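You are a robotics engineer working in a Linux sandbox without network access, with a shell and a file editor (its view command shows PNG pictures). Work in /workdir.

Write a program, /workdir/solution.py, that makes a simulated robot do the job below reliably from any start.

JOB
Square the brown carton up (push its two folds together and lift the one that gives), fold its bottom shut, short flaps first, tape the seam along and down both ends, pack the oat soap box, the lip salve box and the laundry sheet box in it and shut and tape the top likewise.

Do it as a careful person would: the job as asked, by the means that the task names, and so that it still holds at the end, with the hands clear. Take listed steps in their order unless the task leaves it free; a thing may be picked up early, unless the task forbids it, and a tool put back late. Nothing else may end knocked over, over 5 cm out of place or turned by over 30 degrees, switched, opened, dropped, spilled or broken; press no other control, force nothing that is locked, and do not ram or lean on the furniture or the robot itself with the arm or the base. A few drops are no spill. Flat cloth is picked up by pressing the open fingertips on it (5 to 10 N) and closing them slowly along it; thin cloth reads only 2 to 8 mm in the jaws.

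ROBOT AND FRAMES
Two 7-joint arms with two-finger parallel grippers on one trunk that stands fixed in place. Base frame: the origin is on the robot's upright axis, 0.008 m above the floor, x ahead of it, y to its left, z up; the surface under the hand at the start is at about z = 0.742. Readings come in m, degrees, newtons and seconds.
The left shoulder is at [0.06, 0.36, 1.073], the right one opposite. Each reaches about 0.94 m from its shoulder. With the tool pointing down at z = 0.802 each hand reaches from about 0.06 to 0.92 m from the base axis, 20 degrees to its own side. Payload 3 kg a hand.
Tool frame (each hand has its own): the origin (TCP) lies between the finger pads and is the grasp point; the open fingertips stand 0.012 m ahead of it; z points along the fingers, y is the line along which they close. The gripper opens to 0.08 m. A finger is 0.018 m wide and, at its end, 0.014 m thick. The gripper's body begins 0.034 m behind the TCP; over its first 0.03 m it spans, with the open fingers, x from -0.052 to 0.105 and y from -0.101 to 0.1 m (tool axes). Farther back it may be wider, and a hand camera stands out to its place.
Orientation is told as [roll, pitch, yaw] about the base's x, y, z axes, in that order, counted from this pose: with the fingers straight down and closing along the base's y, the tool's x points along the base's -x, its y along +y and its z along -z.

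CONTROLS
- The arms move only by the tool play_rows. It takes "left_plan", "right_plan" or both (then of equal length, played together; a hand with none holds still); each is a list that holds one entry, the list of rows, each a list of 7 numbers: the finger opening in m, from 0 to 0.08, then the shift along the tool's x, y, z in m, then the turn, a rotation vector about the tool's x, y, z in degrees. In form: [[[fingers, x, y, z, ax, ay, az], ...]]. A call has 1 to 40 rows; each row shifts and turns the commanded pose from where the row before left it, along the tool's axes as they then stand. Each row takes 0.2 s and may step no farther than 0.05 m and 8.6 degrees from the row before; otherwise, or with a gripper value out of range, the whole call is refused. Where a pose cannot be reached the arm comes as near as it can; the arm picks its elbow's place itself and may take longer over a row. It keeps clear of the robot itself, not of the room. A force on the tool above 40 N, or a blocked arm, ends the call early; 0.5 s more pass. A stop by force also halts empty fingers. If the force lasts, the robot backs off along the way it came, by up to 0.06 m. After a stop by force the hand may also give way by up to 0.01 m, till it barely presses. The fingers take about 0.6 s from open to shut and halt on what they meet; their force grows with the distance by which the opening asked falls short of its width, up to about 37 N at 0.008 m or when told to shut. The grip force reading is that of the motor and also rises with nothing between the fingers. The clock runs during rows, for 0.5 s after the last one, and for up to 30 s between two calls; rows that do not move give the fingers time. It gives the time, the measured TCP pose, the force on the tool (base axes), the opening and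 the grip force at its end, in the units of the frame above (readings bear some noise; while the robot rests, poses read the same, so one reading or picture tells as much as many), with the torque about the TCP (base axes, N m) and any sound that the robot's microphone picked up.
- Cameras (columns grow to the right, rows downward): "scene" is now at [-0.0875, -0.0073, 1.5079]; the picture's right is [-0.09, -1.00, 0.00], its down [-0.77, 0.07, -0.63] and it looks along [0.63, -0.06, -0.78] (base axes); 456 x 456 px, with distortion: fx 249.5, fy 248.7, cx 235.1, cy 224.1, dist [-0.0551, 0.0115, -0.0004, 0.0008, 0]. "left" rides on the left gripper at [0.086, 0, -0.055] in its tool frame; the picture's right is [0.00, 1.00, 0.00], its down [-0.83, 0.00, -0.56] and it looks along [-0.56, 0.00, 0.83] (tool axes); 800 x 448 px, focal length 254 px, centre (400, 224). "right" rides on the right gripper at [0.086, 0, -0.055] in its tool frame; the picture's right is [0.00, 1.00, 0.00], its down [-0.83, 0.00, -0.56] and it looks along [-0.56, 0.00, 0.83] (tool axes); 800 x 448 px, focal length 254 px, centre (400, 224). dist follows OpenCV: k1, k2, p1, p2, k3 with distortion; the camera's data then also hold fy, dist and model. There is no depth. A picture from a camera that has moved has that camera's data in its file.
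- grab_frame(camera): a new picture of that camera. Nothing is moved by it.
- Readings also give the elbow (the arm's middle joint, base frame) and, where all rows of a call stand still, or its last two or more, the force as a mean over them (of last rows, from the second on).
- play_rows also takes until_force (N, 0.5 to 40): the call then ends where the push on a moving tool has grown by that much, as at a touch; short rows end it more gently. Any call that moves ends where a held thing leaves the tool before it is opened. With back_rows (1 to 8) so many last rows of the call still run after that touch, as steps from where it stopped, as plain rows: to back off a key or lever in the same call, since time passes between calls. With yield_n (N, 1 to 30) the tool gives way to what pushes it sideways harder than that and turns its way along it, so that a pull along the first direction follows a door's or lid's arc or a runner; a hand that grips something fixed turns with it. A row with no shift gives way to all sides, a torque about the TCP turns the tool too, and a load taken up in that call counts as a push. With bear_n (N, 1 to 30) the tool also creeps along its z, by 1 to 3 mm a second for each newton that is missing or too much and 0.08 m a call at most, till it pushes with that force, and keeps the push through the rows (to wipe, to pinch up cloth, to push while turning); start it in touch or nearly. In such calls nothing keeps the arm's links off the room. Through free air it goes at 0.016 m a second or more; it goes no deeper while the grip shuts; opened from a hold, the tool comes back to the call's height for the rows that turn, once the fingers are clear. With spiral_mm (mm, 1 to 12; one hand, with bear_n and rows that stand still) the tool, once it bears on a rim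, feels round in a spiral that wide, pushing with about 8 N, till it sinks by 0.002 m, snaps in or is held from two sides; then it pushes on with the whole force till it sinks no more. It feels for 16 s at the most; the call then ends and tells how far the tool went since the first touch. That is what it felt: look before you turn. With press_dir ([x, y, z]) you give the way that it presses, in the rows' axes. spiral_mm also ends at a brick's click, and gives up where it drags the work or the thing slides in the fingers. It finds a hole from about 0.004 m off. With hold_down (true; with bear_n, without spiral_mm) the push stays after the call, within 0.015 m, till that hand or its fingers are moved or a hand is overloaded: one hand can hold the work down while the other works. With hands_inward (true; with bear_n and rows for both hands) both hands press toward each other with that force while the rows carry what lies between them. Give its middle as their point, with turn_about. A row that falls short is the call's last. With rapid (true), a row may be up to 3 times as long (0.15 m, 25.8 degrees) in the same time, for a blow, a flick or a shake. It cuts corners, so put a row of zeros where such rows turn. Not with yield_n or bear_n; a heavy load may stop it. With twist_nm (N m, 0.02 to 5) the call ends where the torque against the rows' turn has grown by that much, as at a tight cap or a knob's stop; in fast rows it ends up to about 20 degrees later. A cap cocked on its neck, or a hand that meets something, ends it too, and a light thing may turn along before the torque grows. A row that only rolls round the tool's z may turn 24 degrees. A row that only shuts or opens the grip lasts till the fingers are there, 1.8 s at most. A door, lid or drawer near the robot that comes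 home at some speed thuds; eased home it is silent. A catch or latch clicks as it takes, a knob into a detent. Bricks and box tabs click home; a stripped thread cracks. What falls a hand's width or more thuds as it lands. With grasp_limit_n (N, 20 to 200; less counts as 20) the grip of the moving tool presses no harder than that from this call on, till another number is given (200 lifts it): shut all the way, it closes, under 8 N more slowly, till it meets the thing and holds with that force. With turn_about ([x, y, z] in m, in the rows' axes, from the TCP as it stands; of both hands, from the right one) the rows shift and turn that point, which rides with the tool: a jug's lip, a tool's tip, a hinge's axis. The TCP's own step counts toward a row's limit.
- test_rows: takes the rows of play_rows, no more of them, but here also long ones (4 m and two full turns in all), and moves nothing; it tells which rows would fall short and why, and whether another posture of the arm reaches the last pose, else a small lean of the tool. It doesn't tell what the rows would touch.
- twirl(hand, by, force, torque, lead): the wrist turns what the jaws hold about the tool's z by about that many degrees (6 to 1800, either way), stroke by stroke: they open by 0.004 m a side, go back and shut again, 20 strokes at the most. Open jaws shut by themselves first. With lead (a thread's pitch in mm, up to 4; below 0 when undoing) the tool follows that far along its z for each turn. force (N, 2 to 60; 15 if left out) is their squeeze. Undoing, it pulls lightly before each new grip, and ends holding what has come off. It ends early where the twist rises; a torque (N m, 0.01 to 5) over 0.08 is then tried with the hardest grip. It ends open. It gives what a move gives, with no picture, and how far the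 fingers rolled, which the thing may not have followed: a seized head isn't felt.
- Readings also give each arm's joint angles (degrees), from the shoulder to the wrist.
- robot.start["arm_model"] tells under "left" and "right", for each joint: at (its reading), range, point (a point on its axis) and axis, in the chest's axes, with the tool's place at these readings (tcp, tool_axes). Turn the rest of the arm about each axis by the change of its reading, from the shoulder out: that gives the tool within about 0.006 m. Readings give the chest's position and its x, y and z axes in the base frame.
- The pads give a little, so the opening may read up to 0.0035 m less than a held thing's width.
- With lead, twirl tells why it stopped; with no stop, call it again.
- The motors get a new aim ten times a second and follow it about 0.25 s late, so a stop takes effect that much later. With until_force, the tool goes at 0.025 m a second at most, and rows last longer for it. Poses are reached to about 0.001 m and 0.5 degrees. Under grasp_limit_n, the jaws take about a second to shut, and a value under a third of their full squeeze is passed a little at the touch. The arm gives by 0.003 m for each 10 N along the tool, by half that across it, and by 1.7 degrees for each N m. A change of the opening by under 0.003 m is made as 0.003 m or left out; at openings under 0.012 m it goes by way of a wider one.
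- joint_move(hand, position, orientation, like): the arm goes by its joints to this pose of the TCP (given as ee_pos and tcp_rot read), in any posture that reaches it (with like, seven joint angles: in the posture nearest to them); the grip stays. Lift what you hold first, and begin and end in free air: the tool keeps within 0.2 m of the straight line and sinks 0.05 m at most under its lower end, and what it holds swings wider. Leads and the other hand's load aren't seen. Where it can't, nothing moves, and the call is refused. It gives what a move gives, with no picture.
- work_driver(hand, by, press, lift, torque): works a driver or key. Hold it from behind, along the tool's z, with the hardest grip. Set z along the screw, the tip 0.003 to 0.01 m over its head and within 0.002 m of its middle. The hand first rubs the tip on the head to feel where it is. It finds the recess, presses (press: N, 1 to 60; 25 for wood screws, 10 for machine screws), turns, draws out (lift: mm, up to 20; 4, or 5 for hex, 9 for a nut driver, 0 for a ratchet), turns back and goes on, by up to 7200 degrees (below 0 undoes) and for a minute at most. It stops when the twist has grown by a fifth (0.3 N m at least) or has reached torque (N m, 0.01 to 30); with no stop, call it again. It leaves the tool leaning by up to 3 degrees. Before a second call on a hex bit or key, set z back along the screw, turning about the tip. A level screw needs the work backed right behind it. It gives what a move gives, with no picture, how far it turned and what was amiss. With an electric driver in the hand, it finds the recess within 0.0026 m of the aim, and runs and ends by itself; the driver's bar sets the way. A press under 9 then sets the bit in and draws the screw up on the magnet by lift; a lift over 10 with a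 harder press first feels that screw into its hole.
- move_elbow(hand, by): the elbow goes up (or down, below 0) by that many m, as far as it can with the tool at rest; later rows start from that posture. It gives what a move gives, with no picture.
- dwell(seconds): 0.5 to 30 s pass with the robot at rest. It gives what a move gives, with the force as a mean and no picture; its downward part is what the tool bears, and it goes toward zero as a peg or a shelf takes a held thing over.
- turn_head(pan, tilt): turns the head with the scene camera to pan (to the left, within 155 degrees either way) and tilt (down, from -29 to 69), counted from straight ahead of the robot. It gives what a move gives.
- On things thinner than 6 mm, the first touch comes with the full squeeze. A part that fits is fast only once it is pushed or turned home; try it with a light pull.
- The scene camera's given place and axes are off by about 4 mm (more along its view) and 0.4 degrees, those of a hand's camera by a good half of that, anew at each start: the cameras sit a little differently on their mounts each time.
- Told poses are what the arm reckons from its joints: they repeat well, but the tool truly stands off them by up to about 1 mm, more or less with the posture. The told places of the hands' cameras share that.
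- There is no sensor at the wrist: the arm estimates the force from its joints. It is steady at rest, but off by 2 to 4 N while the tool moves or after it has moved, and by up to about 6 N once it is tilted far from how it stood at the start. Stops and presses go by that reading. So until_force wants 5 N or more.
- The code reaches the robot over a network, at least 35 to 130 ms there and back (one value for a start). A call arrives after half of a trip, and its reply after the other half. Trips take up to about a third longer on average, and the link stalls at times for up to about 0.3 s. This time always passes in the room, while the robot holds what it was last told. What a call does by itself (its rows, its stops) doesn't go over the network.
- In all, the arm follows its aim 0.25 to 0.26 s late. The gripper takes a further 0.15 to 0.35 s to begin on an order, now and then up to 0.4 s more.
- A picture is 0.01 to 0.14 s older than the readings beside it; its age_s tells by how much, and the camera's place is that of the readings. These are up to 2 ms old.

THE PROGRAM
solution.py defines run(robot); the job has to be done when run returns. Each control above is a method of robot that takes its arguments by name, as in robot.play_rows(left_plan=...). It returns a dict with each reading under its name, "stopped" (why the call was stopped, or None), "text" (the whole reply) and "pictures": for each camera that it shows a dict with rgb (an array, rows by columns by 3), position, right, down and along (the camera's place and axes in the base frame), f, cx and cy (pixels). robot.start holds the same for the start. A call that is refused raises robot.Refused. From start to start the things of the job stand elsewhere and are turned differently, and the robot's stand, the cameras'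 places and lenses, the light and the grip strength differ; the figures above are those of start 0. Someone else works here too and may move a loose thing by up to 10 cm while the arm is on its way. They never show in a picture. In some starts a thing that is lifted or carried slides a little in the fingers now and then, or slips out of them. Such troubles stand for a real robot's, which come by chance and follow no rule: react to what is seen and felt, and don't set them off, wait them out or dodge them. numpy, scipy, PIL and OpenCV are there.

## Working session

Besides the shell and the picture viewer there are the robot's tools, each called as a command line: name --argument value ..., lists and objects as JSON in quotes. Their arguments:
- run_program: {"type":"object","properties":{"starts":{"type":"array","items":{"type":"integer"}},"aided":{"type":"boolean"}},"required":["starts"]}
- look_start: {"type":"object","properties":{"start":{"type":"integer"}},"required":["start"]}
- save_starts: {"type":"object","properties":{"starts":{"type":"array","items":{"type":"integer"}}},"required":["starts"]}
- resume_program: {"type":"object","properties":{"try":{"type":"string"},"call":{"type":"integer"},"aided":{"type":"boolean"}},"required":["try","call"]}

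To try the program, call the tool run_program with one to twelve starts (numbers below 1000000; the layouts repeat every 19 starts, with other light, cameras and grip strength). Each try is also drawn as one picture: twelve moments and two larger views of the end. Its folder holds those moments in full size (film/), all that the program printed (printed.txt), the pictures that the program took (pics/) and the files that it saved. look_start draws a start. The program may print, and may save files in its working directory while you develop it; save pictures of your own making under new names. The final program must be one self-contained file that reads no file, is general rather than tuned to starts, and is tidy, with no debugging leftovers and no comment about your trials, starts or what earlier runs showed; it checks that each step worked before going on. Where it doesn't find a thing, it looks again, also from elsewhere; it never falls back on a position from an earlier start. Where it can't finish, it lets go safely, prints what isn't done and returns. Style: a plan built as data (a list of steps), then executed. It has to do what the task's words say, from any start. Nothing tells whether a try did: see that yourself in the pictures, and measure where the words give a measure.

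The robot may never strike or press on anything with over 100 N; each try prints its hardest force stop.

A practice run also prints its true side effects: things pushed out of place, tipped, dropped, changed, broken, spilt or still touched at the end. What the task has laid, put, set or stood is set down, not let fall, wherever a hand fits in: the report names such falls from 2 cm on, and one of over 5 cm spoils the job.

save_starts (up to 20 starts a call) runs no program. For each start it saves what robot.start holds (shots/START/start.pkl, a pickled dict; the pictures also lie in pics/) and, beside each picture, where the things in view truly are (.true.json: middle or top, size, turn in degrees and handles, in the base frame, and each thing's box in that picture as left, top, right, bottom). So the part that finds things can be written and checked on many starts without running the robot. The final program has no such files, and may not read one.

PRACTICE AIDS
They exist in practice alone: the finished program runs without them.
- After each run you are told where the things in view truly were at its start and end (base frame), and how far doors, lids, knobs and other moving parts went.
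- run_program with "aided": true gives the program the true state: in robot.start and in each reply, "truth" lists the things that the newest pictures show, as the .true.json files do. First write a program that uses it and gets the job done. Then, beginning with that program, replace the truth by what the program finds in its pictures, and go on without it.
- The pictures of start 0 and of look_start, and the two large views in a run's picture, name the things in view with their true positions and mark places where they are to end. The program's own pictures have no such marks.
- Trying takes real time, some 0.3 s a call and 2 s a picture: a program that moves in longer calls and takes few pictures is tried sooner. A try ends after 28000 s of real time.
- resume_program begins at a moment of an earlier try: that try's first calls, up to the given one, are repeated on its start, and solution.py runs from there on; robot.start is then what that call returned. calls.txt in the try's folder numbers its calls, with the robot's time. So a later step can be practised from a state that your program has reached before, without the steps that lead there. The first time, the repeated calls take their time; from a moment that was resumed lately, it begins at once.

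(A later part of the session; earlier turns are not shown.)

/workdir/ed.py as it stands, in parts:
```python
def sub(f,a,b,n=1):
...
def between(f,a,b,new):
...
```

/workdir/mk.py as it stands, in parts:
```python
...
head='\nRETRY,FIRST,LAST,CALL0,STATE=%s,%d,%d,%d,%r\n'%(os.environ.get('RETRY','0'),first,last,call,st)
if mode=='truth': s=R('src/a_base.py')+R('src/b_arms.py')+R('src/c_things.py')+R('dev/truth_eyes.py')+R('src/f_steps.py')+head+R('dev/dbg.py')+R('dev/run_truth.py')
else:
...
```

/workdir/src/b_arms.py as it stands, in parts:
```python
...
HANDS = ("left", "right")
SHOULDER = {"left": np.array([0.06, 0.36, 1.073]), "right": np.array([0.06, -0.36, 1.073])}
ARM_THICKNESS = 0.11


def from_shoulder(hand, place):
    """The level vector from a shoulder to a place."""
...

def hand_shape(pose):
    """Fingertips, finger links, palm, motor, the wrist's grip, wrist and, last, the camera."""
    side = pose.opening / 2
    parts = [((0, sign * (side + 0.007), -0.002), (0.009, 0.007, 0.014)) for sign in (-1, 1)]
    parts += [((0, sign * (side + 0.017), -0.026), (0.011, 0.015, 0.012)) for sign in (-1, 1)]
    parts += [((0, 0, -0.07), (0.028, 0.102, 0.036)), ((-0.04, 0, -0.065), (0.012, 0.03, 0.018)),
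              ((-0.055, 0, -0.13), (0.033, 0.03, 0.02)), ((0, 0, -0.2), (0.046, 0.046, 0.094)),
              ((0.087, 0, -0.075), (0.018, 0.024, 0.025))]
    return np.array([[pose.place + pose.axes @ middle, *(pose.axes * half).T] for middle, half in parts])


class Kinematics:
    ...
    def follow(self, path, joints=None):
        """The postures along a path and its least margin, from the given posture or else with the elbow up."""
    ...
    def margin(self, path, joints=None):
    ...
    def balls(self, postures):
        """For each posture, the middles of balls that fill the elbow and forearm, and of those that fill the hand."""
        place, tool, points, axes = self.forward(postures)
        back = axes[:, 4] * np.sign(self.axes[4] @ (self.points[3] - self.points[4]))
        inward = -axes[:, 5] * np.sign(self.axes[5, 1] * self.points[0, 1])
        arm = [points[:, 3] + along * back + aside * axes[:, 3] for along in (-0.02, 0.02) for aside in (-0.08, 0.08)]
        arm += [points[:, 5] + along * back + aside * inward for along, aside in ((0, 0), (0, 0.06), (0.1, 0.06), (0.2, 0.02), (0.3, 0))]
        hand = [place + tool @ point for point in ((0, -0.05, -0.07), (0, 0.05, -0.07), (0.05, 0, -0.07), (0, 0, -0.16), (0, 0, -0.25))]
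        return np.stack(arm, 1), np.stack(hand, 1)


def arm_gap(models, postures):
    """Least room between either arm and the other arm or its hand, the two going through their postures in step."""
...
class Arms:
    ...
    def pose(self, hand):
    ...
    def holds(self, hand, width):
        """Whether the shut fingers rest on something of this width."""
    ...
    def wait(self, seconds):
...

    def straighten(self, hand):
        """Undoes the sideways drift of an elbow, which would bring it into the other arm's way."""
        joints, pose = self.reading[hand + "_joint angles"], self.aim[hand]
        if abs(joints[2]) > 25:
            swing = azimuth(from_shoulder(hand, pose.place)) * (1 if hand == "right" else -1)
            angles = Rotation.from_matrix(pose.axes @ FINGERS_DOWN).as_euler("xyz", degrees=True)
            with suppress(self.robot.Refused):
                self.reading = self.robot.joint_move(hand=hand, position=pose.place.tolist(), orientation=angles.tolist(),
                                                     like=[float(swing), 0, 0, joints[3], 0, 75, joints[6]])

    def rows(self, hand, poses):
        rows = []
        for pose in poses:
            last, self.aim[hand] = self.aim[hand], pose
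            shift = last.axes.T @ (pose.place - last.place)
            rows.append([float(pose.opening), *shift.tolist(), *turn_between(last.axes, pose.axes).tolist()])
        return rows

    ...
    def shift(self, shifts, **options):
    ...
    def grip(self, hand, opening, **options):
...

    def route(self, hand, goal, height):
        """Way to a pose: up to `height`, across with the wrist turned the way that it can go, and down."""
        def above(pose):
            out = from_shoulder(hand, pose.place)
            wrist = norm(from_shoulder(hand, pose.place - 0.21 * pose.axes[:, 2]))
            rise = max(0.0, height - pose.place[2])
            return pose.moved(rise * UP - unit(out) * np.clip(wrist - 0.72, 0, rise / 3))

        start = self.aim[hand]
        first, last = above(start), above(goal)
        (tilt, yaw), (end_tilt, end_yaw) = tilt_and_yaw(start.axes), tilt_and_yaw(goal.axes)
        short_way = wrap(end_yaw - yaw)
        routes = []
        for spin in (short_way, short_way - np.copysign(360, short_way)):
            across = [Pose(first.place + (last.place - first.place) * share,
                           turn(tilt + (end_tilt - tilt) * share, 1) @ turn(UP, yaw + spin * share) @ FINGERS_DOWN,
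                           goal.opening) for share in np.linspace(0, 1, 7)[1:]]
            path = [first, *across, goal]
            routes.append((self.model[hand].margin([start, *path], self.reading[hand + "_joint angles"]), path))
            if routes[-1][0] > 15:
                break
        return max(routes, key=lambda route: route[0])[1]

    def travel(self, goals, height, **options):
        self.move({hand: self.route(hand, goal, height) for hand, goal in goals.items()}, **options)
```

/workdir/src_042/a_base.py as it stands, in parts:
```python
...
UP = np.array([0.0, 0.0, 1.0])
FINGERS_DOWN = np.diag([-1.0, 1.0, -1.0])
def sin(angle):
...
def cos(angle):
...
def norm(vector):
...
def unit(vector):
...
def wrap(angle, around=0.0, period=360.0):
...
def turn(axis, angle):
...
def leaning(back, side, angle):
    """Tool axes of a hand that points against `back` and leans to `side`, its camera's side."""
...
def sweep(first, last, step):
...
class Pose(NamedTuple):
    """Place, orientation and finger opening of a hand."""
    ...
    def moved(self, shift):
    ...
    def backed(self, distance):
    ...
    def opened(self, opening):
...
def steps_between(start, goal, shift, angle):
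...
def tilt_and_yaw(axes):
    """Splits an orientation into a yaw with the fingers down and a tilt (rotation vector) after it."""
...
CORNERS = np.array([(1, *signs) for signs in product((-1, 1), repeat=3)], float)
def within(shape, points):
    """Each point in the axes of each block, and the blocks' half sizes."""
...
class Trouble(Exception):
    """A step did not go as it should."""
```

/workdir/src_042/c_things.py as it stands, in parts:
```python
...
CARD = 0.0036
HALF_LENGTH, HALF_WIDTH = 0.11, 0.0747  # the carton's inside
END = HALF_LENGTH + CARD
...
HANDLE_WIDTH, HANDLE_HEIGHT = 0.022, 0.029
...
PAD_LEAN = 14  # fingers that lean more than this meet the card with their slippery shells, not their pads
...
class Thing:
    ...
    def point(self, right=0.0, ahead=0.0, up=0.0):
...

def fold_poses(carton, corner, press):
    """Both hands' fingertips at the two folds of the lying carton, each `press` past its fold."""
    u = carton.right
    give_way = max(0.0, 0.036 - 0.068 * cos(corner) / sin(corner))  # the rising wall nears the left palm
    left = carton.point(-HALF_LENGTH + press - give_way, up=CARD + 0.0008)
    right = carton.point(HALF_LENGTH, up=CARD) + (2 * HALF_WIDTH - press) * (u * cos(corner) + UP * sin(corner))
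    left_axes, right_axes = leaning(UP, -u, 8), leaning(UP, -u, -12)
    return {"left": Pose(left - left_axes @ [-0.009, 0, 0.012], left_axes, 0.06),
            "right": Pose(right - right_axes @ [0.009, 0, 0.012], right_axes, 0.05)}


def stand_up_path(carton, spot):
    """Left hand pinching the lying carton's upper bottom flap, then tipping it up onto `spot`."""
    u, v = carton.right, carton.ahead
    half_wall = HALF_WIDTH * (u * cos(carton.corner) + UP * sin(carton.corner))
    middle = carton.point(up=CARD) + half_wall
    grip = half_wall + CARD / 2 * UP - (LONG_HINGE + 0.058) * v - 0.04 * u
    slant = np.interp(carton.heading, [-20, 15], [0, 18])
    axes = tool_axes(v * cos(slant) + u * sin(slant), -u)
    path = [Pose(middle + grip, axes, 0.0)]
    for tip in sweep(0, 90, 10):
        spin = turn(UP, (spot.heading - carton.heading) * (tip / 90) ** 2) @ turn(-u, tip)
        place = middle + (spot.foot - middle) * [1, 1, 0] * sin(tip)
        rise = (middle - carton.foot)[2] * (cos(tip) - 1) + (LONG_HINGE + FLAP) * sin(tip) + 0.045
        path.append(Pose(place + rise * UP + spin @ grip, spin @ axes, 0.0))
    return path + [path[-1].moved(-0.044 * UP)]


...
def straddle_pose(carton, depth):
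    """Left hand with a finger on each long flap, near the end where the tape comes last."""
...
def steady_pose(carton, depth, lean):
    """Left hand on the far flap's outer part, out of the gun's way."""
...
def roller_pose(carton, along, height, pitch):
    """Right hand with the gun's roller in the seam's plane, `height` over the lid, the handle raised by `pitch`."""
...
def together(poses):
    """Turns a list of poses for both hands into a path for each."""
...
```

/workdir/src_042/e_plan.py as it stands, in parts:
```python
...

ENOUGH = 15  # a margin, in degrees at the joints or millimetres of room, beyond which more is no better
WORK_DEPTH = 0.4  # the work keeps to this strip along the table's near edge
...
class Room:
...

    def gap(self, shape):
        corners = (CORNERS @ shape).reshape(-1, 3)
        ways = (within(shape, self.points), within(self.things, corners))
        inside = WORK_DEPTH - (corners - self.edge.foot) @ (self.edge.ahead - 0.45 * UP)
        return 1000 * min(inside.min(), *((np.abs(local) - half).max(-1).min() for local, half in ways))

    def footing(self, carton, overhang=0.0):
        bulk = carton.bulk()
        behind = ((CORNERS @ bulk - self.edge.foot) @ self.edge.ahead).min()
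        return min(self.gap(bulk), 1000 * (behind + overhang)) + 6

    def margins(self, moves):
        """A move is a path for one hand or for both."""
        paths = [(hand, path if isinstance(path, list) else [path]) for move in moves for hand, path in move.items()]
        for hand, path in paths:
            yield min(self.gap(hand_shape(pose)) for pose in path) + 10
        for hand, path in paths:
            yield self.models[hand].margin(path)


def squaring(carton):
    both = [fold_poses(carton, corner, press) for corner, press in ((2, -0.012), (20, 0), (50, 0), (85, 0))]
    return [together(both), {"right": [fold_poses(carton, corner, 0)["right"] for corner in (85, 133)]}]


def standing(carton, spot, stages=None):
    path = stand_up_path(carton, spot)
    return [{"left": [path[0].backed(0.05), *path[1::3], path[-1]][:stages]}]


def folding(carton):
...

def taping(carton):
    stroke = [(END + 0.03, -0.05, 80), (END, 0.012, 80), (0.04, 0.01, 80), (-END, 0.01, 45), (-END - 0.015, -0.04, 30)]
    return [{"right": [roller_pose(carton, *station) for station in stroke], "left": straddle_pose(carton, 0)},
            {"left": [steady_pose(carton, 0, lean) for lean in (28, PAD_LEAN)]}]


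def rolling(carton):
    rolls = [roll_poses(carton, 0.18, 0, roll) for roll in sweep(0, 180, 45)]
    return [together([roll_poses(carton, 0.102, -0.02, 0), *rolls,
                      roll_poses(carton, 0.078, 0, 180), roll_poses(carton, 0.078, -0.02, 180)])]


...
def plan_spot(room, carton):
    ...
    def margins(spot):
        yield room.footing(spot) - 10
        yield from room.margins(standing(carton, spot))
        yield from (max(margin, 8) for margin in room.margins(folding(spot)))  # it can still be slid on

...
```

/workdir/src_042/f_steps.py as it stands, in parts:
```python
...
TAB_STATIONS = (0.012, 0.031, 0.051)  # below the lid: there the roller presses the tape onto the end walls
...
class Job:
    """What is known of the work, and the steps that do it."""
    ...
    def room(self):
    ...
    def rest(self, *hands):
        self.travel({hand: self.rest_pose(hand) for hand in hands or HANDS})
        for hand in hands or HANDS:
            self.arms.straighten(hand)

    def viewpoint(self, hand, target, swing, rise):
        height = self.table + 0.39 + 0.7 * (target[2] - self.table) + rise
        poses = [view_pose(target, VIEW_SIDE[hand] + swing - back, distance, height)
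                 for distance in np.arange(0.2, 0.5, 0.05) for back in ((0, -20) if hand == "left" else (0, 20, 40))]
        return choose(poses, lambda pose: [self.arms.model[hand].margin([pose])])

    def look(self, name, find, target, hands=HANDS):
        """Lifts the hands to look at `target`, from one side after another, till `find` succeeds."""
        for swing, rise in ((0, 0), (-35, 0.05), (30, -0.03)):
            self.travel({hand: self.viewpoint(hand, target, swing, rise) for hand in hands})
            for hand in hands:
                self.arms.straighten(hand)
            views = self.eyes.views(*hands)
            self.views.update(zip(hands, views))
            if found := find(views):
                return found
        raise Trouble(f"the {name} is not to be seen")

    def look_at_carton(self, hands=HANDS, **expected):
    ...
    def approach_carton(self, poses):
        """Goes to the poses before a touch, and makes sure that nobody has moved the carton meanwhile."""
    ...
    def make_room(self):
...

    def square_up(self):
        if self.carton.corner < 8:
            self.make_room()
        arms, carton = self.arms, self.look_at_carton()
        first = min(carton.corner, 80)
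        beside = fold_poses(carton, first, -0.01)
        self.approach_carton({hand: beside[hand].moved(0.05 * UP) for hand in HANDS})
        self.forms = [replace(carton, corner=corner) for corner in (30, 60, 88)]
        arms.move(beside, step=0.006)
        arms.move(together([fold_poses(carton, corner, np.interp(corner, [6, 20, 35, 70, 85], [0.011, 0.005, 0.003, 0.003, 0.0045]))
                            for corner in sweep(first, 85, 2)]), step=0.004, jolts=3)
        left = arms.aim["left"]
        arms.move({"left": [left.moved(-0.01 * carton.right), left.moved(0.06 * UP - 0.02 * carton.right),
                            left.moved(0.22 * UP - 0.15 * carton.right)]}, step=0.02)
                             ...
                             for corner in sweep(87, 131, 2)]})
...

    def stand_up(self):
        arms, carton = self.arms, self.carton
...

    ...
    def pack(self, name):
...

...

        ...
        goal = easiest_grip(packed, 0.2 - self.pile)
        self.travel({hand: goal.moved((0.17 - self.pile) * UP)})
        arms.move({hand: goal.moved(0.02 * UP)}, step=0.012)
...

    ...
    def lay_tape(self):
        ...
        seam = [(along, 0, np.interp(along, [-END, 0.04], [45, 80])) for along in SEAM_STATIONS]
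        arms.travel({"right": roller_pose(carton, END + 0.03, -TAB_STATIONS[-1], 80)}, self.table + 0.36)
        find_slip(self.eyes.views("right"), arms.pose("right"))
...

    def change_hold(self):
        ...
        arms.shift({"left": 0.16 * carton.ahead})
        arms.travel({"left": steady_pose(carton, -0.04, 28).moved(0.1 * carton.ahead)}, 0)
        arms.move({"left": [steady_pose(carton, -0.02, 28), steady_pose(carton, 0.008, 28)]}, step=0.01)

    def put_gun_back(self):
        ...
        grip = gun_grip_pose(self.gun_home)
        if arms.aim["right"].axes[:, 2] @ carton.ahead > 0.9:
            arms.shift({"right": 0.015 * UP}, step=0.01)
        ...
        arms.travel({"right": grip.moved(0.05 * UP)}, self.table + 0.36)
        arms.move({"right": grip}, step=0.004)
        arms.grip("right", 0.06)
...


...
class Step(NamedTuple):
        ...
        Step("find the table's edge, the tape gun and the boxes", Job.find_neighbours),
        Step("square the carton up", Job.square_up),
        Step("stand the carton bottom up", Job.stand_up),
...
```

```bash
cd /workdir && python3 - <<'E'
from ed import *
f='src/b_arms.py'
sub(f,"[points[:, 3] + along * back + aside * axes[:, 3] for along in (-0.02, 0.02) for aside in (-0.08, 0.08)]","[points[:, 3] + aside * axes[:, 3] for aside in (-0.055, 0.055)]")
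sub(f,"ARM_THICKNESS = 0.11","ARM_THICKNESS = 0.1")
between(f,"    def straighten(","    def rows(","")
between(f,"    def route(",None,'''    def route(self, hand, goal, height):
        """Way to a pose: up to `height`, across with the wrist turned the way that it can go, and down."""
        start = self.aim[hand]
        first, last = raised(hand, start, height), raised(hand, goal, height)
        (tilt, yaw), (end_tilt, end_yaw) = tilt_and_yaw(start.axes), tilt_and_yaw(goal.axes)
        short_way = wrap(end_yaw - yaw)
        routes = [[first, *(Pose(first.place + (last.place - first.place) * share,
                                 turn(tilt + (end_tilt - tilt) * share, 1) @ turn(UP, yaw + spin * share) @ FINGERS_DOWN,
                                 goal.opening) for share in np.linspace(0, 1, 7)[1:]), goal]
                  for spin in (short_way, short_way - np.copysign(360, short_way))]
        return max(routes, key=lambda path: self.model[hand].margin([start, *path], self.reading[hand + "_joint angles"]))

    def carry(self, hand, goal, height):
        self.move({hand: self.route(hand, goal, height)})

    def swing(self, hand, goal, posture):
        """Goes by the joints, which, unlike rows, leaves the elbow no room to drift."""
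        angles = Rotation.from_matrix(goal.axes @ FINGERS_DOWN).as_euler("xyz", degrees=True)
        try:
            self.reading = self.robot.joint_move(hand=hand, position=goal.place.tolist(), orientation=angles.tolist(),
                                                 like=np.degrees(posture).tolist())
        except self.robot.Refused:
            return self.carry(hand, goal, 0)
        stopped = self.reading["stopped"]
        self.aim[hand] = (self.pose(hand) if stopped else goal).opened(self.aim[hand].opening)
        if stopped:
            raise Trouble(stopped)

    def travel(self, goals, height):
        """Takes empty hands up to `height`, across, first the one that makes way for the other, and down."""
        goals = {hand: goal for hand, goal in goals.items() if steps_between(self.aim[hand], goal, 0.001, 0.5) > 1}
        if not goals:
            return
        if any(self.aim[hand].place[2] < height for hand in goals):
            self.move({hand: raised(hand, self.aim[hand], height) for hand in goals})
        for hand in sorted(goals, key=lambda hand: -norm(goals[hand].place - self.aim[OTHER[hand]].place)):
            above = raised(hand, goals[hand], height)
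            self.swing(hand, above, self.model[hand].follow([goals[hand], above])[0][-1])
        if any(goal.place[2] < height or goal.opening != self.aim[hand].opening for hand, goal in goals.items()):
            self.move(goals)


''')
sub(f,"\nARM_THICKNESS",'\nOTHER = {"left": "right", "right": "left"}\nARM_THICKNESS')
sub(f,"def hand_shape(",'''def raised(hand, pose, height):
    """The pose lifted to this height, and drawn in where the arm would get too long for that."""
    wrist = norm(from_shoulder(hand, pose.backed(0.21).place))
    rise = max(0.0, height - pose.place[2])
    return pose.moved(rise * UP - unit(from_shoulder(hand, pose.place)) * np.clip(wrist - 0.72, 0, rise / 3))


def hand_shape(''')
f='src/c_things.py'
between(f,"def fold_poses(","def stand_up_path(",'''def fold_poses(carton, corner, press):
    """Both hands' fingertips at the two folds of the lying carton, each `press` past its fold."""
    u = carton.right
    give_way = max(0.0, 0.036 - 0.068 * cos(corner) / sin(corner))  # the rising wall nears the left palm
    left = carton.point(-HALF_LENGTH + press - give_way, up=0.0028)
    radius = 2 * HALF_WIDTH - press - np.interp(corner, [20, 70], [0, 0.007])
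    right = carton.point(HALF_LENGTH, up=CARD) + turn(-carton.ahead, corner) @ (radius * u - 0.004 * UP)
    left_axes, right_axes = leaning(UP, -u, 8), leaning(UP, -u, -12)
    return {"left": Pose(left - left_axes @ [-0.009, 0, 0.012], left_axes, 0.06),
            "right": Pose(right - right_axes @ [0.009, 0, 0.012], right_axes, 0.05)}


def cradle_pose(carton, corner, press):
    """The right hand astride the raised fold: one finger beside it, the other bearing on the top by `press`."""
    lean, opening = 20, 0.055
    overlap = opening * sin(lean) - CARD - CARD * cos(corner)
    fold = carton.point(HALF_LENGTH + 2 * HALF_WIDTH * cos(corner) + CARD * sin(corner), 0,
                        2 * CARD + 2 * HALF_WIDTH * sin(corner))
    tip = fold - overlap * min(sin(lean) / cos(lean), cos(corner) / sin(corner)) * carton.right - (opening * sin(lean) + press) * UP
    axes = turn(carton.ahead, lean) @ turn(UP, carton.heading) @ FINGERS_DOWN
    return Pose(tip + axes @ [0, opening / 2, -0.012], axes, opening)


''')
f='src/e_plan.py'
between(f,"    def gap(","def standing(",'''    def gap(self, shape):
        corners = (CORNERS @ shape).reshape(-1, 3)
        ways = (within(shape, self.points), within(self.things, corners))
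        inside = WORK_DEPTH - (corners - self.edge.foot) @ (self.edge.ahead - 0.45 * UP)
        return min(inside.min(), *((np.abs(local) - half).max(-1).min() for local, half in ways))

    def footing(self, carton, overhang=0.0):
        bulk = carton.bulk()
        behind = ((CORNERS @ bulk - self.edge.foot) @ self.edge.ahead).min()
        return ENOUGH * min(self.gap(bulk), behind + overhang) / 0.01

    def margins(self, moves):
        """A move is a path for one hand, or for both in step."""
        for move in moves:
            yield ENOUGH * min(self.gap(hand_shape(pose)) for path in move.values() for pose in path) / 0.006
        for move in moves:
            postures = {}
            for hand, path in move.items():
                postures[hand], margin = self.models[hand].follow(path)
                yield margin
            if len(move) == 2:
                yield ENOUGH * arm_gap(self.models, postures) / 0.03


def squaring(carton):
    both = [fold_poses(carton, corner, press) for corner, press in ((2, -0.012), (20, 0), (50, 0), (85, 0))]
    return [together(both), {"right": [cradle_pose(carton, corner, 0) for corner in (35, 85, 133)]}]


''')
sub(f,"# a margin, in degrees at the joints or millimetres of room, beyond which more is no better","# a margin, in degrees at the joints, beyond which more is no better; room is scaled to match")
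between(f,"def taping(","def rolling(",'''def taping(carton):
    stroke = [(END + 0.03, -0.05, 80), (END, 0.012, 80), (0.06, 0.01, 80), (-0.02, 0.01, 66), (-END, 0.01, 45),
              (-END - 0.015, -0.04, 30)]
    poses = [roller_pose(carton, *station) for station in stroke]
    return [{"right": poses[:3], "left": [straddle_pose(carton, 0)]},
            {"right": poses[2:], "left": [steady_pose(carton, 0, lean) for lean in (28, 28, PAD_LEAN, PAD_LEAN)]}]


''')
sub(f,"yield room.footing(spot) - 10","yield room.footing(spot) / 2")
f='src/f_steps.py'
sub(f,"""        for hand in hands or HANDS:
            self.arms.straighten(hand)
""","")
sub(f,"""            for hand in hands:
                self.arms.straighten(hand)
""","")
sub(f,"np.arange(0.2, 0.5, 0.05)","np.arange(0.23, 0.5, 0.05)")
between(f,"    def square_up(","    def stand_up(",'''    def open_up(self):
        """Pushes the two folds together and lifts the right one; the carton springs half way back."""
        arms = self.arms
        if self.carton.corner < 12:
            self.make_room()
            self.look_at_carton()
        carton = self.carton
        if carton.corner > 28:
            return
        beside = fold_poses(carton, carton.corner, -0.01)
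        self.approach_carton({hand: beside[hand].moved(0.07 * UP) for hand in HANDS})
        self.forms = [replace(carton, corner=corner) for corner in (20, 42)]
        arms.move(beside, step=0.006)
        arms.move(together([fold_poses(carton, corner, np.interp(corner, [6, 20, 35], [0.01, 0.005, 0.003]))
                            for corner in sweep(carton.corner, 85, 2)]), step=0.004, jolts=3)
        arms.wait(5)
        arms.move({"right": [fold_poses(carton, corner, np.interp(corner, [30, 50], [-0.012, 0]))["right"]
                             for corner in sweep(82, 30, 3)]})
        arms.shift({"left": -0.005 * carton.right, "right": 0.005 * carton.right})
        if self.look_at_carton().corner < 28:
            raise Trouble("the fold has slipped off the fingers")

    def square_up(self):
        """Held well past square, the creases give, so that it springs back no farther than square."""
        arms, carton = self.arms, self.carton

        def poses(corner, press):
            return {"left": fold_poses(carton, corner, min(press, 0) / 2)["left"], "right": cradle_pose(carton, corner, press)}

        first = min(carton.corner, 80)
        beside = poses(first, -0.02)
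        beside["right"] = beside["right"].moved(0.01 * carton.right)
        self.approach_carton({hand: beside[hand].moved(0.05 * UP) for hand in HANDS})
        self.forms = [replace(carton, corner=corner) for corner in (65, 88)]
        arms.move(beside, step=0.008)
        arms.move(together([poses(corner, np.interp(corner, [76, 86], [-0.003, 0.004])) for corner in sweep(first, 87, 2)]), step=0.006)
        left = arms.aim["left"]
        arms.move({"left": [left.moved(-0.01 * carton.right), left.moved(0.06 * UP - 0.02 * carton.right),
                            left.moved(0.22 * UP - 0.15 * carton.right)]}, step=0.02)
        arms.move({"right": [cradle_pose(carton, corner, np.interp(corner, [105, 130], [0.004, 0.001])) for corner in sweep(89, 132, 2)]})
        arms.wait(10)
        arms.move({"right": [cradle_pose(carton, corner, np.interp(corner, [90, 120], [-0.004, 0])) for corner in sweep(129, 78, 3)]})
        if abs(self.look_at_carton().corner - 90) > 12:
            raise Trouble("the carton does not stay square")

''')
sub(f,'''        Step("square the carton up", Job.square_up),''','''        Step("push the carton's folds together and lift one", Job.open_up),
        Step("square the carton up", Job.square_up),''')
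sub(f,"self.travel({hand: goal.moved((0.17 - self.pile) * UP)})","arms.carry(hand, goal.moved((0.17 - self.pile) * UP), self.table + 0.25)")
sub(f,'arms.travel({"right": roller_pose(carton, END + 0.03, -TAB_STATIONS[-1], 80)}, self.table + 0.36)','arms.carry("right", roller_pose(carton, END + 0.03, -TAB_STATIONS[-1], 80), carton.foot[2] + carton.lid + 0.21)')
sub(f,'arms.travel({"left": steady_pose(carton, -0.04, 28).moved(0.1 * carton.ahead)}, 0)','arms.carry("left", steady_pose(carton, -0.04, 28).moved(0.1 * carton.ahead), 0)')
between(f,"        if arms.aim[\"right\"].axes[:, 2] @ carton.ahead","        arms.move({\"right\": grip}, step=0.004)",'''        height = carton.foot[2] + carton.lid + 0.23
        arms.move({"right": raised("right", arms.aim["right"], height)}, step=0.02)
        arms.shift({"left": 0.05 * UP}, step=0.01)
        arms.shift({"left": 0.12 * carton.ahead})
        self.rest("left")
        if not arms.holds("right", HANDLE_WIDTH):
            raise Trouble("the tape gun has slipped out of the fingers")
        arms.carry("right", grip.moved(0.05 * UP), height)
''')
E
cat dev/e28.py two.sh
```

```text
for f in ('off2','tr','draw','top'): exec(open('dev/%s.py'%f).read())
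def room_of(o,boxes=True): return Room(K,o['edge'],[o['tray'].shape(),o['gun'].shape(),o['gun'].nose()]+[o[n].shape() for n in BOXES if boxes])
_choose=choose; INFO=['']
def choose(options,margins,favour=0):
    t0=time.time(); o=_choose(options,margins,favour); t=time.time()-t0; v=list(margins(o)); INFO[0]='m%.0f#%d %.0fs'%(min(v),np.argmin(v),t); return o
D=lambda c:'%.2f,%.2f,%d'%(*c.foot[:2],c.heading)
if __name__=='__main__':
  for k in map(int,sys.argv[1:]):
    o=layout(k); R=room_of(o); s='%2d'%k; c=o['carton']
    g=plan_drag(R,c); s+=' drag %s %s'%('-' if g is c else '%s %d'%(((g.middle_point()-c.middle_point())[:2]*100).round(),g.heading-c.heading),INFO[0])
    c=plan_spot(R,replace(g,corner=90)); s+=' | spot %s %s'%(D(c),INFO[0])
    for nm,ch in (('tape',[taping]),('roll',[rolling]),('fill',[filling,folding]),('tape',[taping])):
        if nm=='fill': c=replace(c,stance='upright')
        sl=plan_slide(R,c,ch)
        if sl: c=slide_way(c,*sl,25)[-1]
        s+=' | %s %s %s'%(nm,D(c) if sl else '-',INFO[0])
    print(s,flush=True)
export OMP_NUM_THREADS=1; (python3 $1 0 1 2 3 4 5 6 7 8 9 > /tmp/a.txt 2>&1 &  python3 $1 10 11 12 13 14 15 16 17 18 > /tmp/b.txt 2>&1; wait); cat /tmp/a.txt /tmp/b.txt
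```

```bash
cd /workdir && ls && wc -l src/*.py && cat src/a_base.py src/b_arms.py
```

```text
dev
ed.py
last.sh
lg.sh
m.png
m_r.png
m_scene.png
mk.py
mont.py
pic.sh
pics
runs
shots
show.py
sm.py
sm.sh
solution.py
src
src_042
start0
two.sh
  145 src/a_base.py
  229 src/b_arms.py
  277 src/c_things.py
  334 src/d_eyes.py
  142 src/e_plan.py
  466 src/f_steps.py
 1593 total
"""Squares up a flat carton, shuts and tapes its bottom, packs three boxes, shuts and tapes its top.

Lengths are in metres, angles in degrees, places in the base frame. PLAN, at the end, lists the steps.
"""
import re
from contextlib import suppress
from dataclasses import dataclass, replace
from functools import partial
from heapq import heappop, heappush
from itertools import product
from typing import Callable, NamedTuple

import cv2
import numpy as np
from scipy import ndimage
from scipy.spatial.transform import Rotation

# ---------------------------------------------------------------- geometry

UP = np.array([0.0, 0.0, 1.0])
FINGERS_DOWN = np.diag([-1.0, 1.0, -1.0])


def sin(angle):
    return np.sin(np.radians(angle))


def cos(angle):
    return np.cos(np.radians(angle))


def norm(vector):
    return np.linalg.norm(vector, axis=-1)


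def unit(vector):
    return vector / np.maximum(norm(vector), 1e-12)[..., None]


def level(angle):
    """The level unit vector of this azimuth."""
    return np.array([cos(angle), sin(angle), 0.0])


def azimuth(vector):
    return np.degrees(np.arctan2(vector[1], vector[0]))


def wrap(angle, around=0.0, period=360.0):
    return (angle - around + period / 2) % period - period / 2 + around


def turn(axis, angle):
    return Rotation.from_rotvec(np.asarray(axis) * angle, degrees=True).as_matrix()


def turn_between(axes, other):
    """Rotation vector from one orientation to another, in the first one's axes."""
    return Rotation.from_matrix(axes.T @ other).as_rotvec(degrees=True)


def tool_axes(pointing, camera_side):
    z = unit(pointing)
    x = unit(camera_side - z * (camera_side @ z))
    return np.column_stack([x, np.cross(z, x), z])


def leaning(back, side, angle):
    """Tool axes of a hand that points against `back` and leans to `side`, its camera's side."""
    return tool_axes(-back * cos(angle) - side * sin(angle), side * cos(angle) - back * sin(angle))


def sweep(first, last, step):
    return np.linspace(first, last, int(np.ceil(abs(last - first) / step)) + 1)


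class Pose(NamedTuple):
    """Place, orientation and finger opening of a hand."""
    place: np.ndarray
    axes: np.ndarray
    opening: float

    def moved(self, shift):
        return self._replace(place=self.place + shift)

    def backed(self, distance):
        return self.moved(-distance * self.axes[:, 2])

    def opened(self, opening):
        return self._replace(opening=opening)


def tip_pose(point, axes, opening, normal):
    """The pose whose fingertips touch, at `point`, a surface with this normal."""
    return Pose(point + 0.009 * abs(axes[:, 0] @ normal) * normal - 0.012 * axes[:, 2], axes, opening)


def subdivide(start, goal, count):
    """Poses in even steps from `start` (left out) to `goal`."""
    spin = turn_between(start.axes, goal.axes)
    return [Pose(start.place + (goal.place - start.place) * share, start.axes @ turn(spin, share), goal.opening)
            for share in np.arange(1, count + 1) / count]


def steps_between(start, goal, shift, angle):
    needed = max(norm(goal.place - start.place) / shift, norm(turn_between(start.axes, goal.axes)) / angle)
    return max(1, int(np.ceil(needed - 1e-6)))


def tilt_and_yaw(axes):
    """Splits an orientation into a yaw with the fingers down and a tilt (rotation vector) after it."""
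    tilt = unit(np.cross(-UP, axes[:, 2])) * np.degrees(np.arccos(np.clip(-axes[2, 2], -1, 1)))
    return tilt, azimuth(-(turn(tilt, -1) @ axes)[:, 0])


# A shape is an array of blocks; a block is its middle and the three vectors from there to its faces.
CORNERS = np.array([(1, *signs) for signs in product((-1, 1), repeat=3)], float)


def within(shape, points):
    """Each point in the axes of each block, and the blocks' half sizes."""
    return (points - shape[:, :1]) @ unit(shape[:, 1:]).transpose(0, 2, 1), norm(shape[:, 1:])[:, None]


def edge_points(shape, spacing):
    """Points along the blocks' edges: the block's index, the weights of its four rows, the edge's axis."""
    index, weights, axis = [], [], []
    for (i, block), k in product(enumerate(shape), (1, 2, 3)):
        count = max(1, round(2 * norm(block[k]) / spacing))
        along = np.repeat(CORNERS[CORNERS[:, k] > 0], count, 0)
        along[:, k] = np.tile((2 * np.arange(count) + 1) / count - 1, 4)
        weights.append(along)
        index += [i] * len(along)
        axis += [k] * len(along)
    return np.array(index), np.vstack(weights), np.array(axis)


def points_of(shape, index, weights):
    return np.einsum("nk,nkd->nd", weights, shape[index])


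class Trouble(Exception):
    """A step did not go as it should."""


# ---------------------------------------------------------------- arms

HANDS = ("left", "right")
SHOULDER = {"left": np.array([0.06, 0.36, 1.073]), "right": np.array([0.06, -0.36, 1.073])}
OTHER = {"left": "right", "right": "left"}
ARM_THICKNESS = 0.1


def from_shoulder(hand, place):
    """The level vector from a shoulder to a place."""
    return (place - SHOULDER[hand]) * [1, 1, 0]


def raised(hand, pose, height):
    """The pose lifted to this height, and drawn in where the arm would get too long for that."""
    wrist = norm(from_shoulder(hand, pose.backed(0.21).place))
    rise = max(0.0, height - pose.place[2])
    return pose.moved(rise * UP - unit(from_shoulder(hand, pose.place)) * np.clip(wrist - 0.72, 0, rise / 3))


def hand_shape(pose):
    """Fingertips, finger links, palm, motor, the wrist's grip, wrist and, last, the camera."""
    side = pose.opening / 2
    parts = [((0, sign * (side + 0.007), -0.002), (0.009, 0.007, 0.014)) for sign in (-1, 1)]
    parts += [((0, sign * (side + 0.017), -0.026), (0.011, 0.015, 0.012)) for sign in (-1, 1)]
    parts += [((0, 0, -0.07), (0.028, 0.102, 0.036)), ((-0.04, 0, -0.065), (0.012, 0.03, 0.018)),
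              ((-0.055, 0, -0.13), (0.033, 0.03, 0.02)), ((0, 0, -0.2), (0.046, 0.046, 0.094)),
              ((0.087, 0, -0.075), (0.018, 0.024, 0.025))]
    return np.array([[pose.place + pose.axes @ middle, *(pose.axes * half).T] for middle, half in parts])


class Kinematics:
    """Model of one arm, to tell beforehand how far a path stays from the joints' ends."""

    def __init__(self, model, chest):
        self.zero = np.radians(model["at"])
        self.low, self.high = np.radians(model["range"]).T
        self.points = np.array(model["point"]) + chest
        self.axes = unit(np.array(model["axis"], float))
        self.tcp = np.array(model["tcp"]) + chest
        self.tool = Rotation.from_matrix(np.array(model["tool_axes"]).T).as_matrix()
        self.cross = np.array([np.cross(np.eye(3), axis) for axis in self.axes])

    def forward(self, joints):
        """Tool place and axes, joint points and joint axes for a batch of postures."""
        spin, shift = np.tile(np.eye(3), (len(joints), 1, 1)), np.zeros((len(joints), 3))
        points, axes = [], []
        for i, cross in enumerate(self.cross):
            points.append(spin @ self.points[i] + shift)
            axes.append(spin @ self.axes[i])
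            angle = (joints[:, i] - self.zero[i])[:, None, None]
            spin = spin @ (np.eye(3) + np.sin(angle) * cross + (1 - np.cos(angle)) * (cross @ cross))
            shift = points[-1] - spin @ self.points[i]
        return spin @ self.tcp + shift, spin @ self.tool, np.stack(points, 1), np.stack(axes, 1)

    def solve(self, pose, joints, rounds):
        """Brings a batch of postures to the pose; gives them and their margins (below 0: falls short)."""
        middle, half = (self.low + self.high) / 2, (self.high - self.low) / 2
        for remaining in range(rounds, -1, -1):
            place, tool, points, axes = self.forward(joints)
            twist = Rotation.from_matrix(pose.axes @ tool.transpose(0, 2, 1)).as_rotvec()
            error = np.hstack([pose.place - place, 0.3 * twist])[..., None]
            if not remaining:
                break
            transposed = np.concatenate([np.cross(axes, place[:, None] - points), 0.3 * axes], 2)
            jacobian = transposed.transpose(0, 2, 1)
            ease = (-0.1 * (((joints - middle) / half) ** 5 + joints * np.eye(7)[2]) * (remaining > 3))[..., None]
            damped = jacobian @ transposed + 2e-4 * np.eye(6)
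            step = (ease + transposed @ np.linalg.solve(damped, error - jacobian @ ease))[..., 0]
            step /= np.maximum(1, np.abs(step).max(1, keepdims=True) / 0.4)
            joints = np.clip(joints + step, self.low, self.high)
        miss = norm(error[..., 0])
        margin = np.degrees(np.minimum(joints - self.low, self.high - joints).min(1))
        bend = np.degrees(joints[:, 3])  # the elbow is to be neither straight nor folded, and above the work
        margin = np.min([margin, (bend - 30) * 0.6, 168 - bend, (points[:, 3, 2] - 1.0) * 300], 0)
        return joints, np.where(miss < 0.002, margin, -1000 * miss)

    def follow(self, path, joints=None):
        """The postures along a path and its least margin, from the given posture or else with the elbow up."""
        if joints is None:
            swing = azimuth(path[0].backed(0.2).place - self.points[0]) * self.axes[0, 2]
            seeds = [(swing, 20, 0, 110, roll, 60, spin) for roll in (0, -120, 120) for spin in (-150, -45, 60)]
            joints, least = self.solve(path[0], np.radians(seeds), 30)
        else:
            joints, least = np.radians([joints]), np.full(1, np.inf)
        postures = [joints]
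        for start, goal in zip(path, path[1:]):
            for pose in subdivide(start, goal, steps_between(start, goal, 0.05, 12)):
                joints, margin = self.solve(pose, joints, 7)
                least = np.minimum(least, margin)
            postures.append(joints)
        return np.array(postures)[:, np.argmax(least)], least.max()

    def margin(self, path, joints=None):
        return self.follow(path, joints)[1]

    def balls(self, postures):
        """For each posture, the middles of balls that fill the elbow and forearm, and of those that fill the hand."""
        place, tool, points, axes = self.forward(postures)
        back = axes[:, 4] * np.sign(self.axes[4] @ (self.points[3] - self.points[4]))
        inward = -axes[:, 5] * np.sign(self.axes[5, 1] * self.points[0, 1])
        arm = [points[:, 3] + aside * axes[:, 3] for aside in (-0.055, 0.055)]
        arm += [points[:, 5] + along * back + aside * inward for along, aside in ((0, 0), (0, 0.06), (0.1, 0.06), (0.2, 0.02), (0.3, 0))]
        hand = [place + tool @ point for point in ((0, -0.05, -0.07), (0, 0.05, -0.07), (0.05, 0, -0.07), (0, 0, -0.16), (0, 0, -0.25))]
        return np.stack(arm, 1), np.stack(hand, 1)


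def arm_gap(models, postures):
    """Least room between either arm and the other arm or its hand, the two going through their postures in step."""
    (left_arm, left_hand), (right_arm, right_hand) = (models[hand].balls(postures[hand]) for hand in HANDS)
    pairs = (left_arm, right_arm), (left_arm, right_hand), (left_hand, right_arm)
    return min(norm(left[:, :, None] - right[:, None]).min() for left, right in pairs) - ARM_THICKNESS


class Arms:
    """Moves the hands through poses given in the base frame."""

    def __init__(self, robot):
        self.robot = robot
        self.reading = robot.start
        chest = np.array(robot.start["chest position"])
        self.model = {hand: Kinematics(robot.start["arm_model"][hand], chest) for hand in HANDS}
        self.aim = {hand: self.pose(hand) for hand in HANDS}
        self.heard = []

    def pose(self, hand):
        axes = Rotation.from_euler("xyz", self.reading[hand + "_tcp_rot"], degrees=True).as_matrix()
        return Pose(np.array(self.reading[hand + "_ee_pos"]), axes @ FINGERS_DOWN, self.opening(hand))

    def opening(self, hand):
        return float(np.clip(self.reading[hand + "_width"], 0, 0.08))

    def holds(self, hand, width):
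        """Whether the shut fingers rest on something of this width."""
        return self.aim[hand].opening == 0 and max(0.0008, width - 0.005) < self.opening(hand) < width + 0.004

    def force(self, hand):
        return np.array(self.reading[hand + "_wrist_force"])

    def wait(self, seconds):
        self.reading = self.robot.dwell(seconds=seconds)

    def rows(self, hand, poses):
        rows = []
        for pose in poses:
            last, self.aim[hand] = self.aim[hand], pose
            shift = last.axes.T @ (pose.place - last.place)
            rows.append([float(pose.opening), *shift.tolist(), *turn_between(last.axes, pose.axes).tolist()])
        return rows

    def move(self, paths, step=0.04, angle=8.0, jolts=0, **options):
        """Moves hands in step through their poses; tells whether a touch that was asked for ended it.

        It takes the way up again after so many `jolts`: brief stops by force, as on a card's edge.
        """
        paths = {hand: path if isinstance(path, list) else [path] for hand, path in paths.items()}
        tracks = {hand: [self.aim[hand]] for hand in paths}
        for i in range(max(map(len, paths.values()))):
            goals = {hand: path[min(i, len(path) - 1)] for hand, path in paths.items()}
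            count = max(steps_between(tracks[hand][-1], goals[hand], step, angle) for hand in paths)
            for hand in paths:
                tracks[hand] += subdivide(tracks[hand][-1], goals[hand], count)
        for first in range(1, max(map(len, tracks.values())), 40):
            plans = {hand + "_plan": [self.rows(hand, tracks[hand][first:first + 40])] for hand in paths}
            self.reading = self.robot.play_rows(**plans, **options)
            text, stopped = self.reading["text"], self.reading["stopped"]
            self.heard += re.findall(r"\w+", " ".join(re.findall(r"^heard:(.*)", text, re.MULTILINE)))
            short = [hand for hand in paths if hand + " hand out of reach" in text]
            for hand in paths if stopped else short:
                self.aim[hand] = self.pose(hand).opened(self.aim[hand].opening)
            if stopped and "as was asked" in stopped:
                return True
            row = re.search(r"row (\d+)", stopped or "")
            if row and jolts:
                again = max(1, first + int(row.group(1)) - 4)
                return self.move({hand: tracks[hand][again:] for hand in paths}, step, angle, jolts - 1, **options)
            if stopped or short:
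                raise Trouble(stopped or f"the {short[0]} hand could not reach its pose")
        return False

    def shift(self, shifts, **options):
        return self.move({hand: self.aim[hand].moved(shift) for hand, shift in shifts.items()}, **options)

    def grip(self, hand, opening, **options):
        self.move({hand: self.aim[hand].opened(opening)}, **options)
        return self.opening(hand)

    def route(self, hand, goal, height):
        """Way to a pose: up to `height`, across with the wrist turned the way that it can go, and down."""
        start = self.aim[hand]
        first, last = raised(hand, start, height), raised(hand, goal, height)
        (tilt, yaw), (end_tilt, end_yaw) = tilt_and_yaw(start.axes), tilt_and_yaw(goal.axes)
        short_way = wrap(end_yaw - yaw)
        routes = [[first, *(Pose(first.place + (last.place - first.place) * share,
                                 turn(tilt + (end_tilt - tilt) * share, 1) @ turn(UP, yaw + spin * share) @ FINGERS_DOWN,
                                 goal.opening) for share in np.linspace(0, 1, 7)[1:]), goal]
                  for spin in (short_way, short_way - np.copysign(360, short_way))]
        return max(routes, key=lambda path: self.model[hand].margin([start, *path], self.reading[hand + "_joint angles"]))

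    def carry(self, hand, goal, height):
        self.move({hand: self.route(hand, goal, height)})

    def swing(self, hand, goal, posture):
        """Goes by the joints, which, unlike rows, leaves the elbow no room to drift."""
        angles = Rotation.from_matrix(goal.axes @ FINGERS_DOWN).as_euler("xyz", degrees=True)
        try:
            self.reading = self.robot.joint_move(hand=hand, position=goal.place.tolist(), orientation=angles.tolist(),
                                                 like=np.degrees(posture).tolist())
        except self.robot.Refused:
            return self.carry(hand, goal, 0)
        stopped = self.reading["stopped"]
        self.aim[hand] = (self.pose(hand) if stopped else goal).opened(self.aim[hand].opening)
        if stopped:
            raise Trouble(stopped)

    def travel(self, goals, height):
        """Takes empty hands up to `height`, across, first the one that makes way for the other, and down."""
        goals = {hand: goal for hand, goal in goals.items() if steps_between(self.aim[hand], goal, 0.001, 0.5) > 1}
        if not goals:
            return
        if any(self.aim[hand].place[2] < height for hand in goals):
            self.move({hand: raised(hand, self.aim[hand], height) for hand in goals})
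        for hand in sorted(goals, key=lambda hand: -norm(goals[hand].place - self.aim[OTHER[hand]].place)):
            above = raised(hand, goals[hand], height)
            self.swing(hand, above, self.model[hand].follow([goals[hand], above])[0][-1])
        if any(goal.place[2] < height or goal.opening != self.aim[hand].opening for hand, goal in goals.items()):
            self.move(goals)
```

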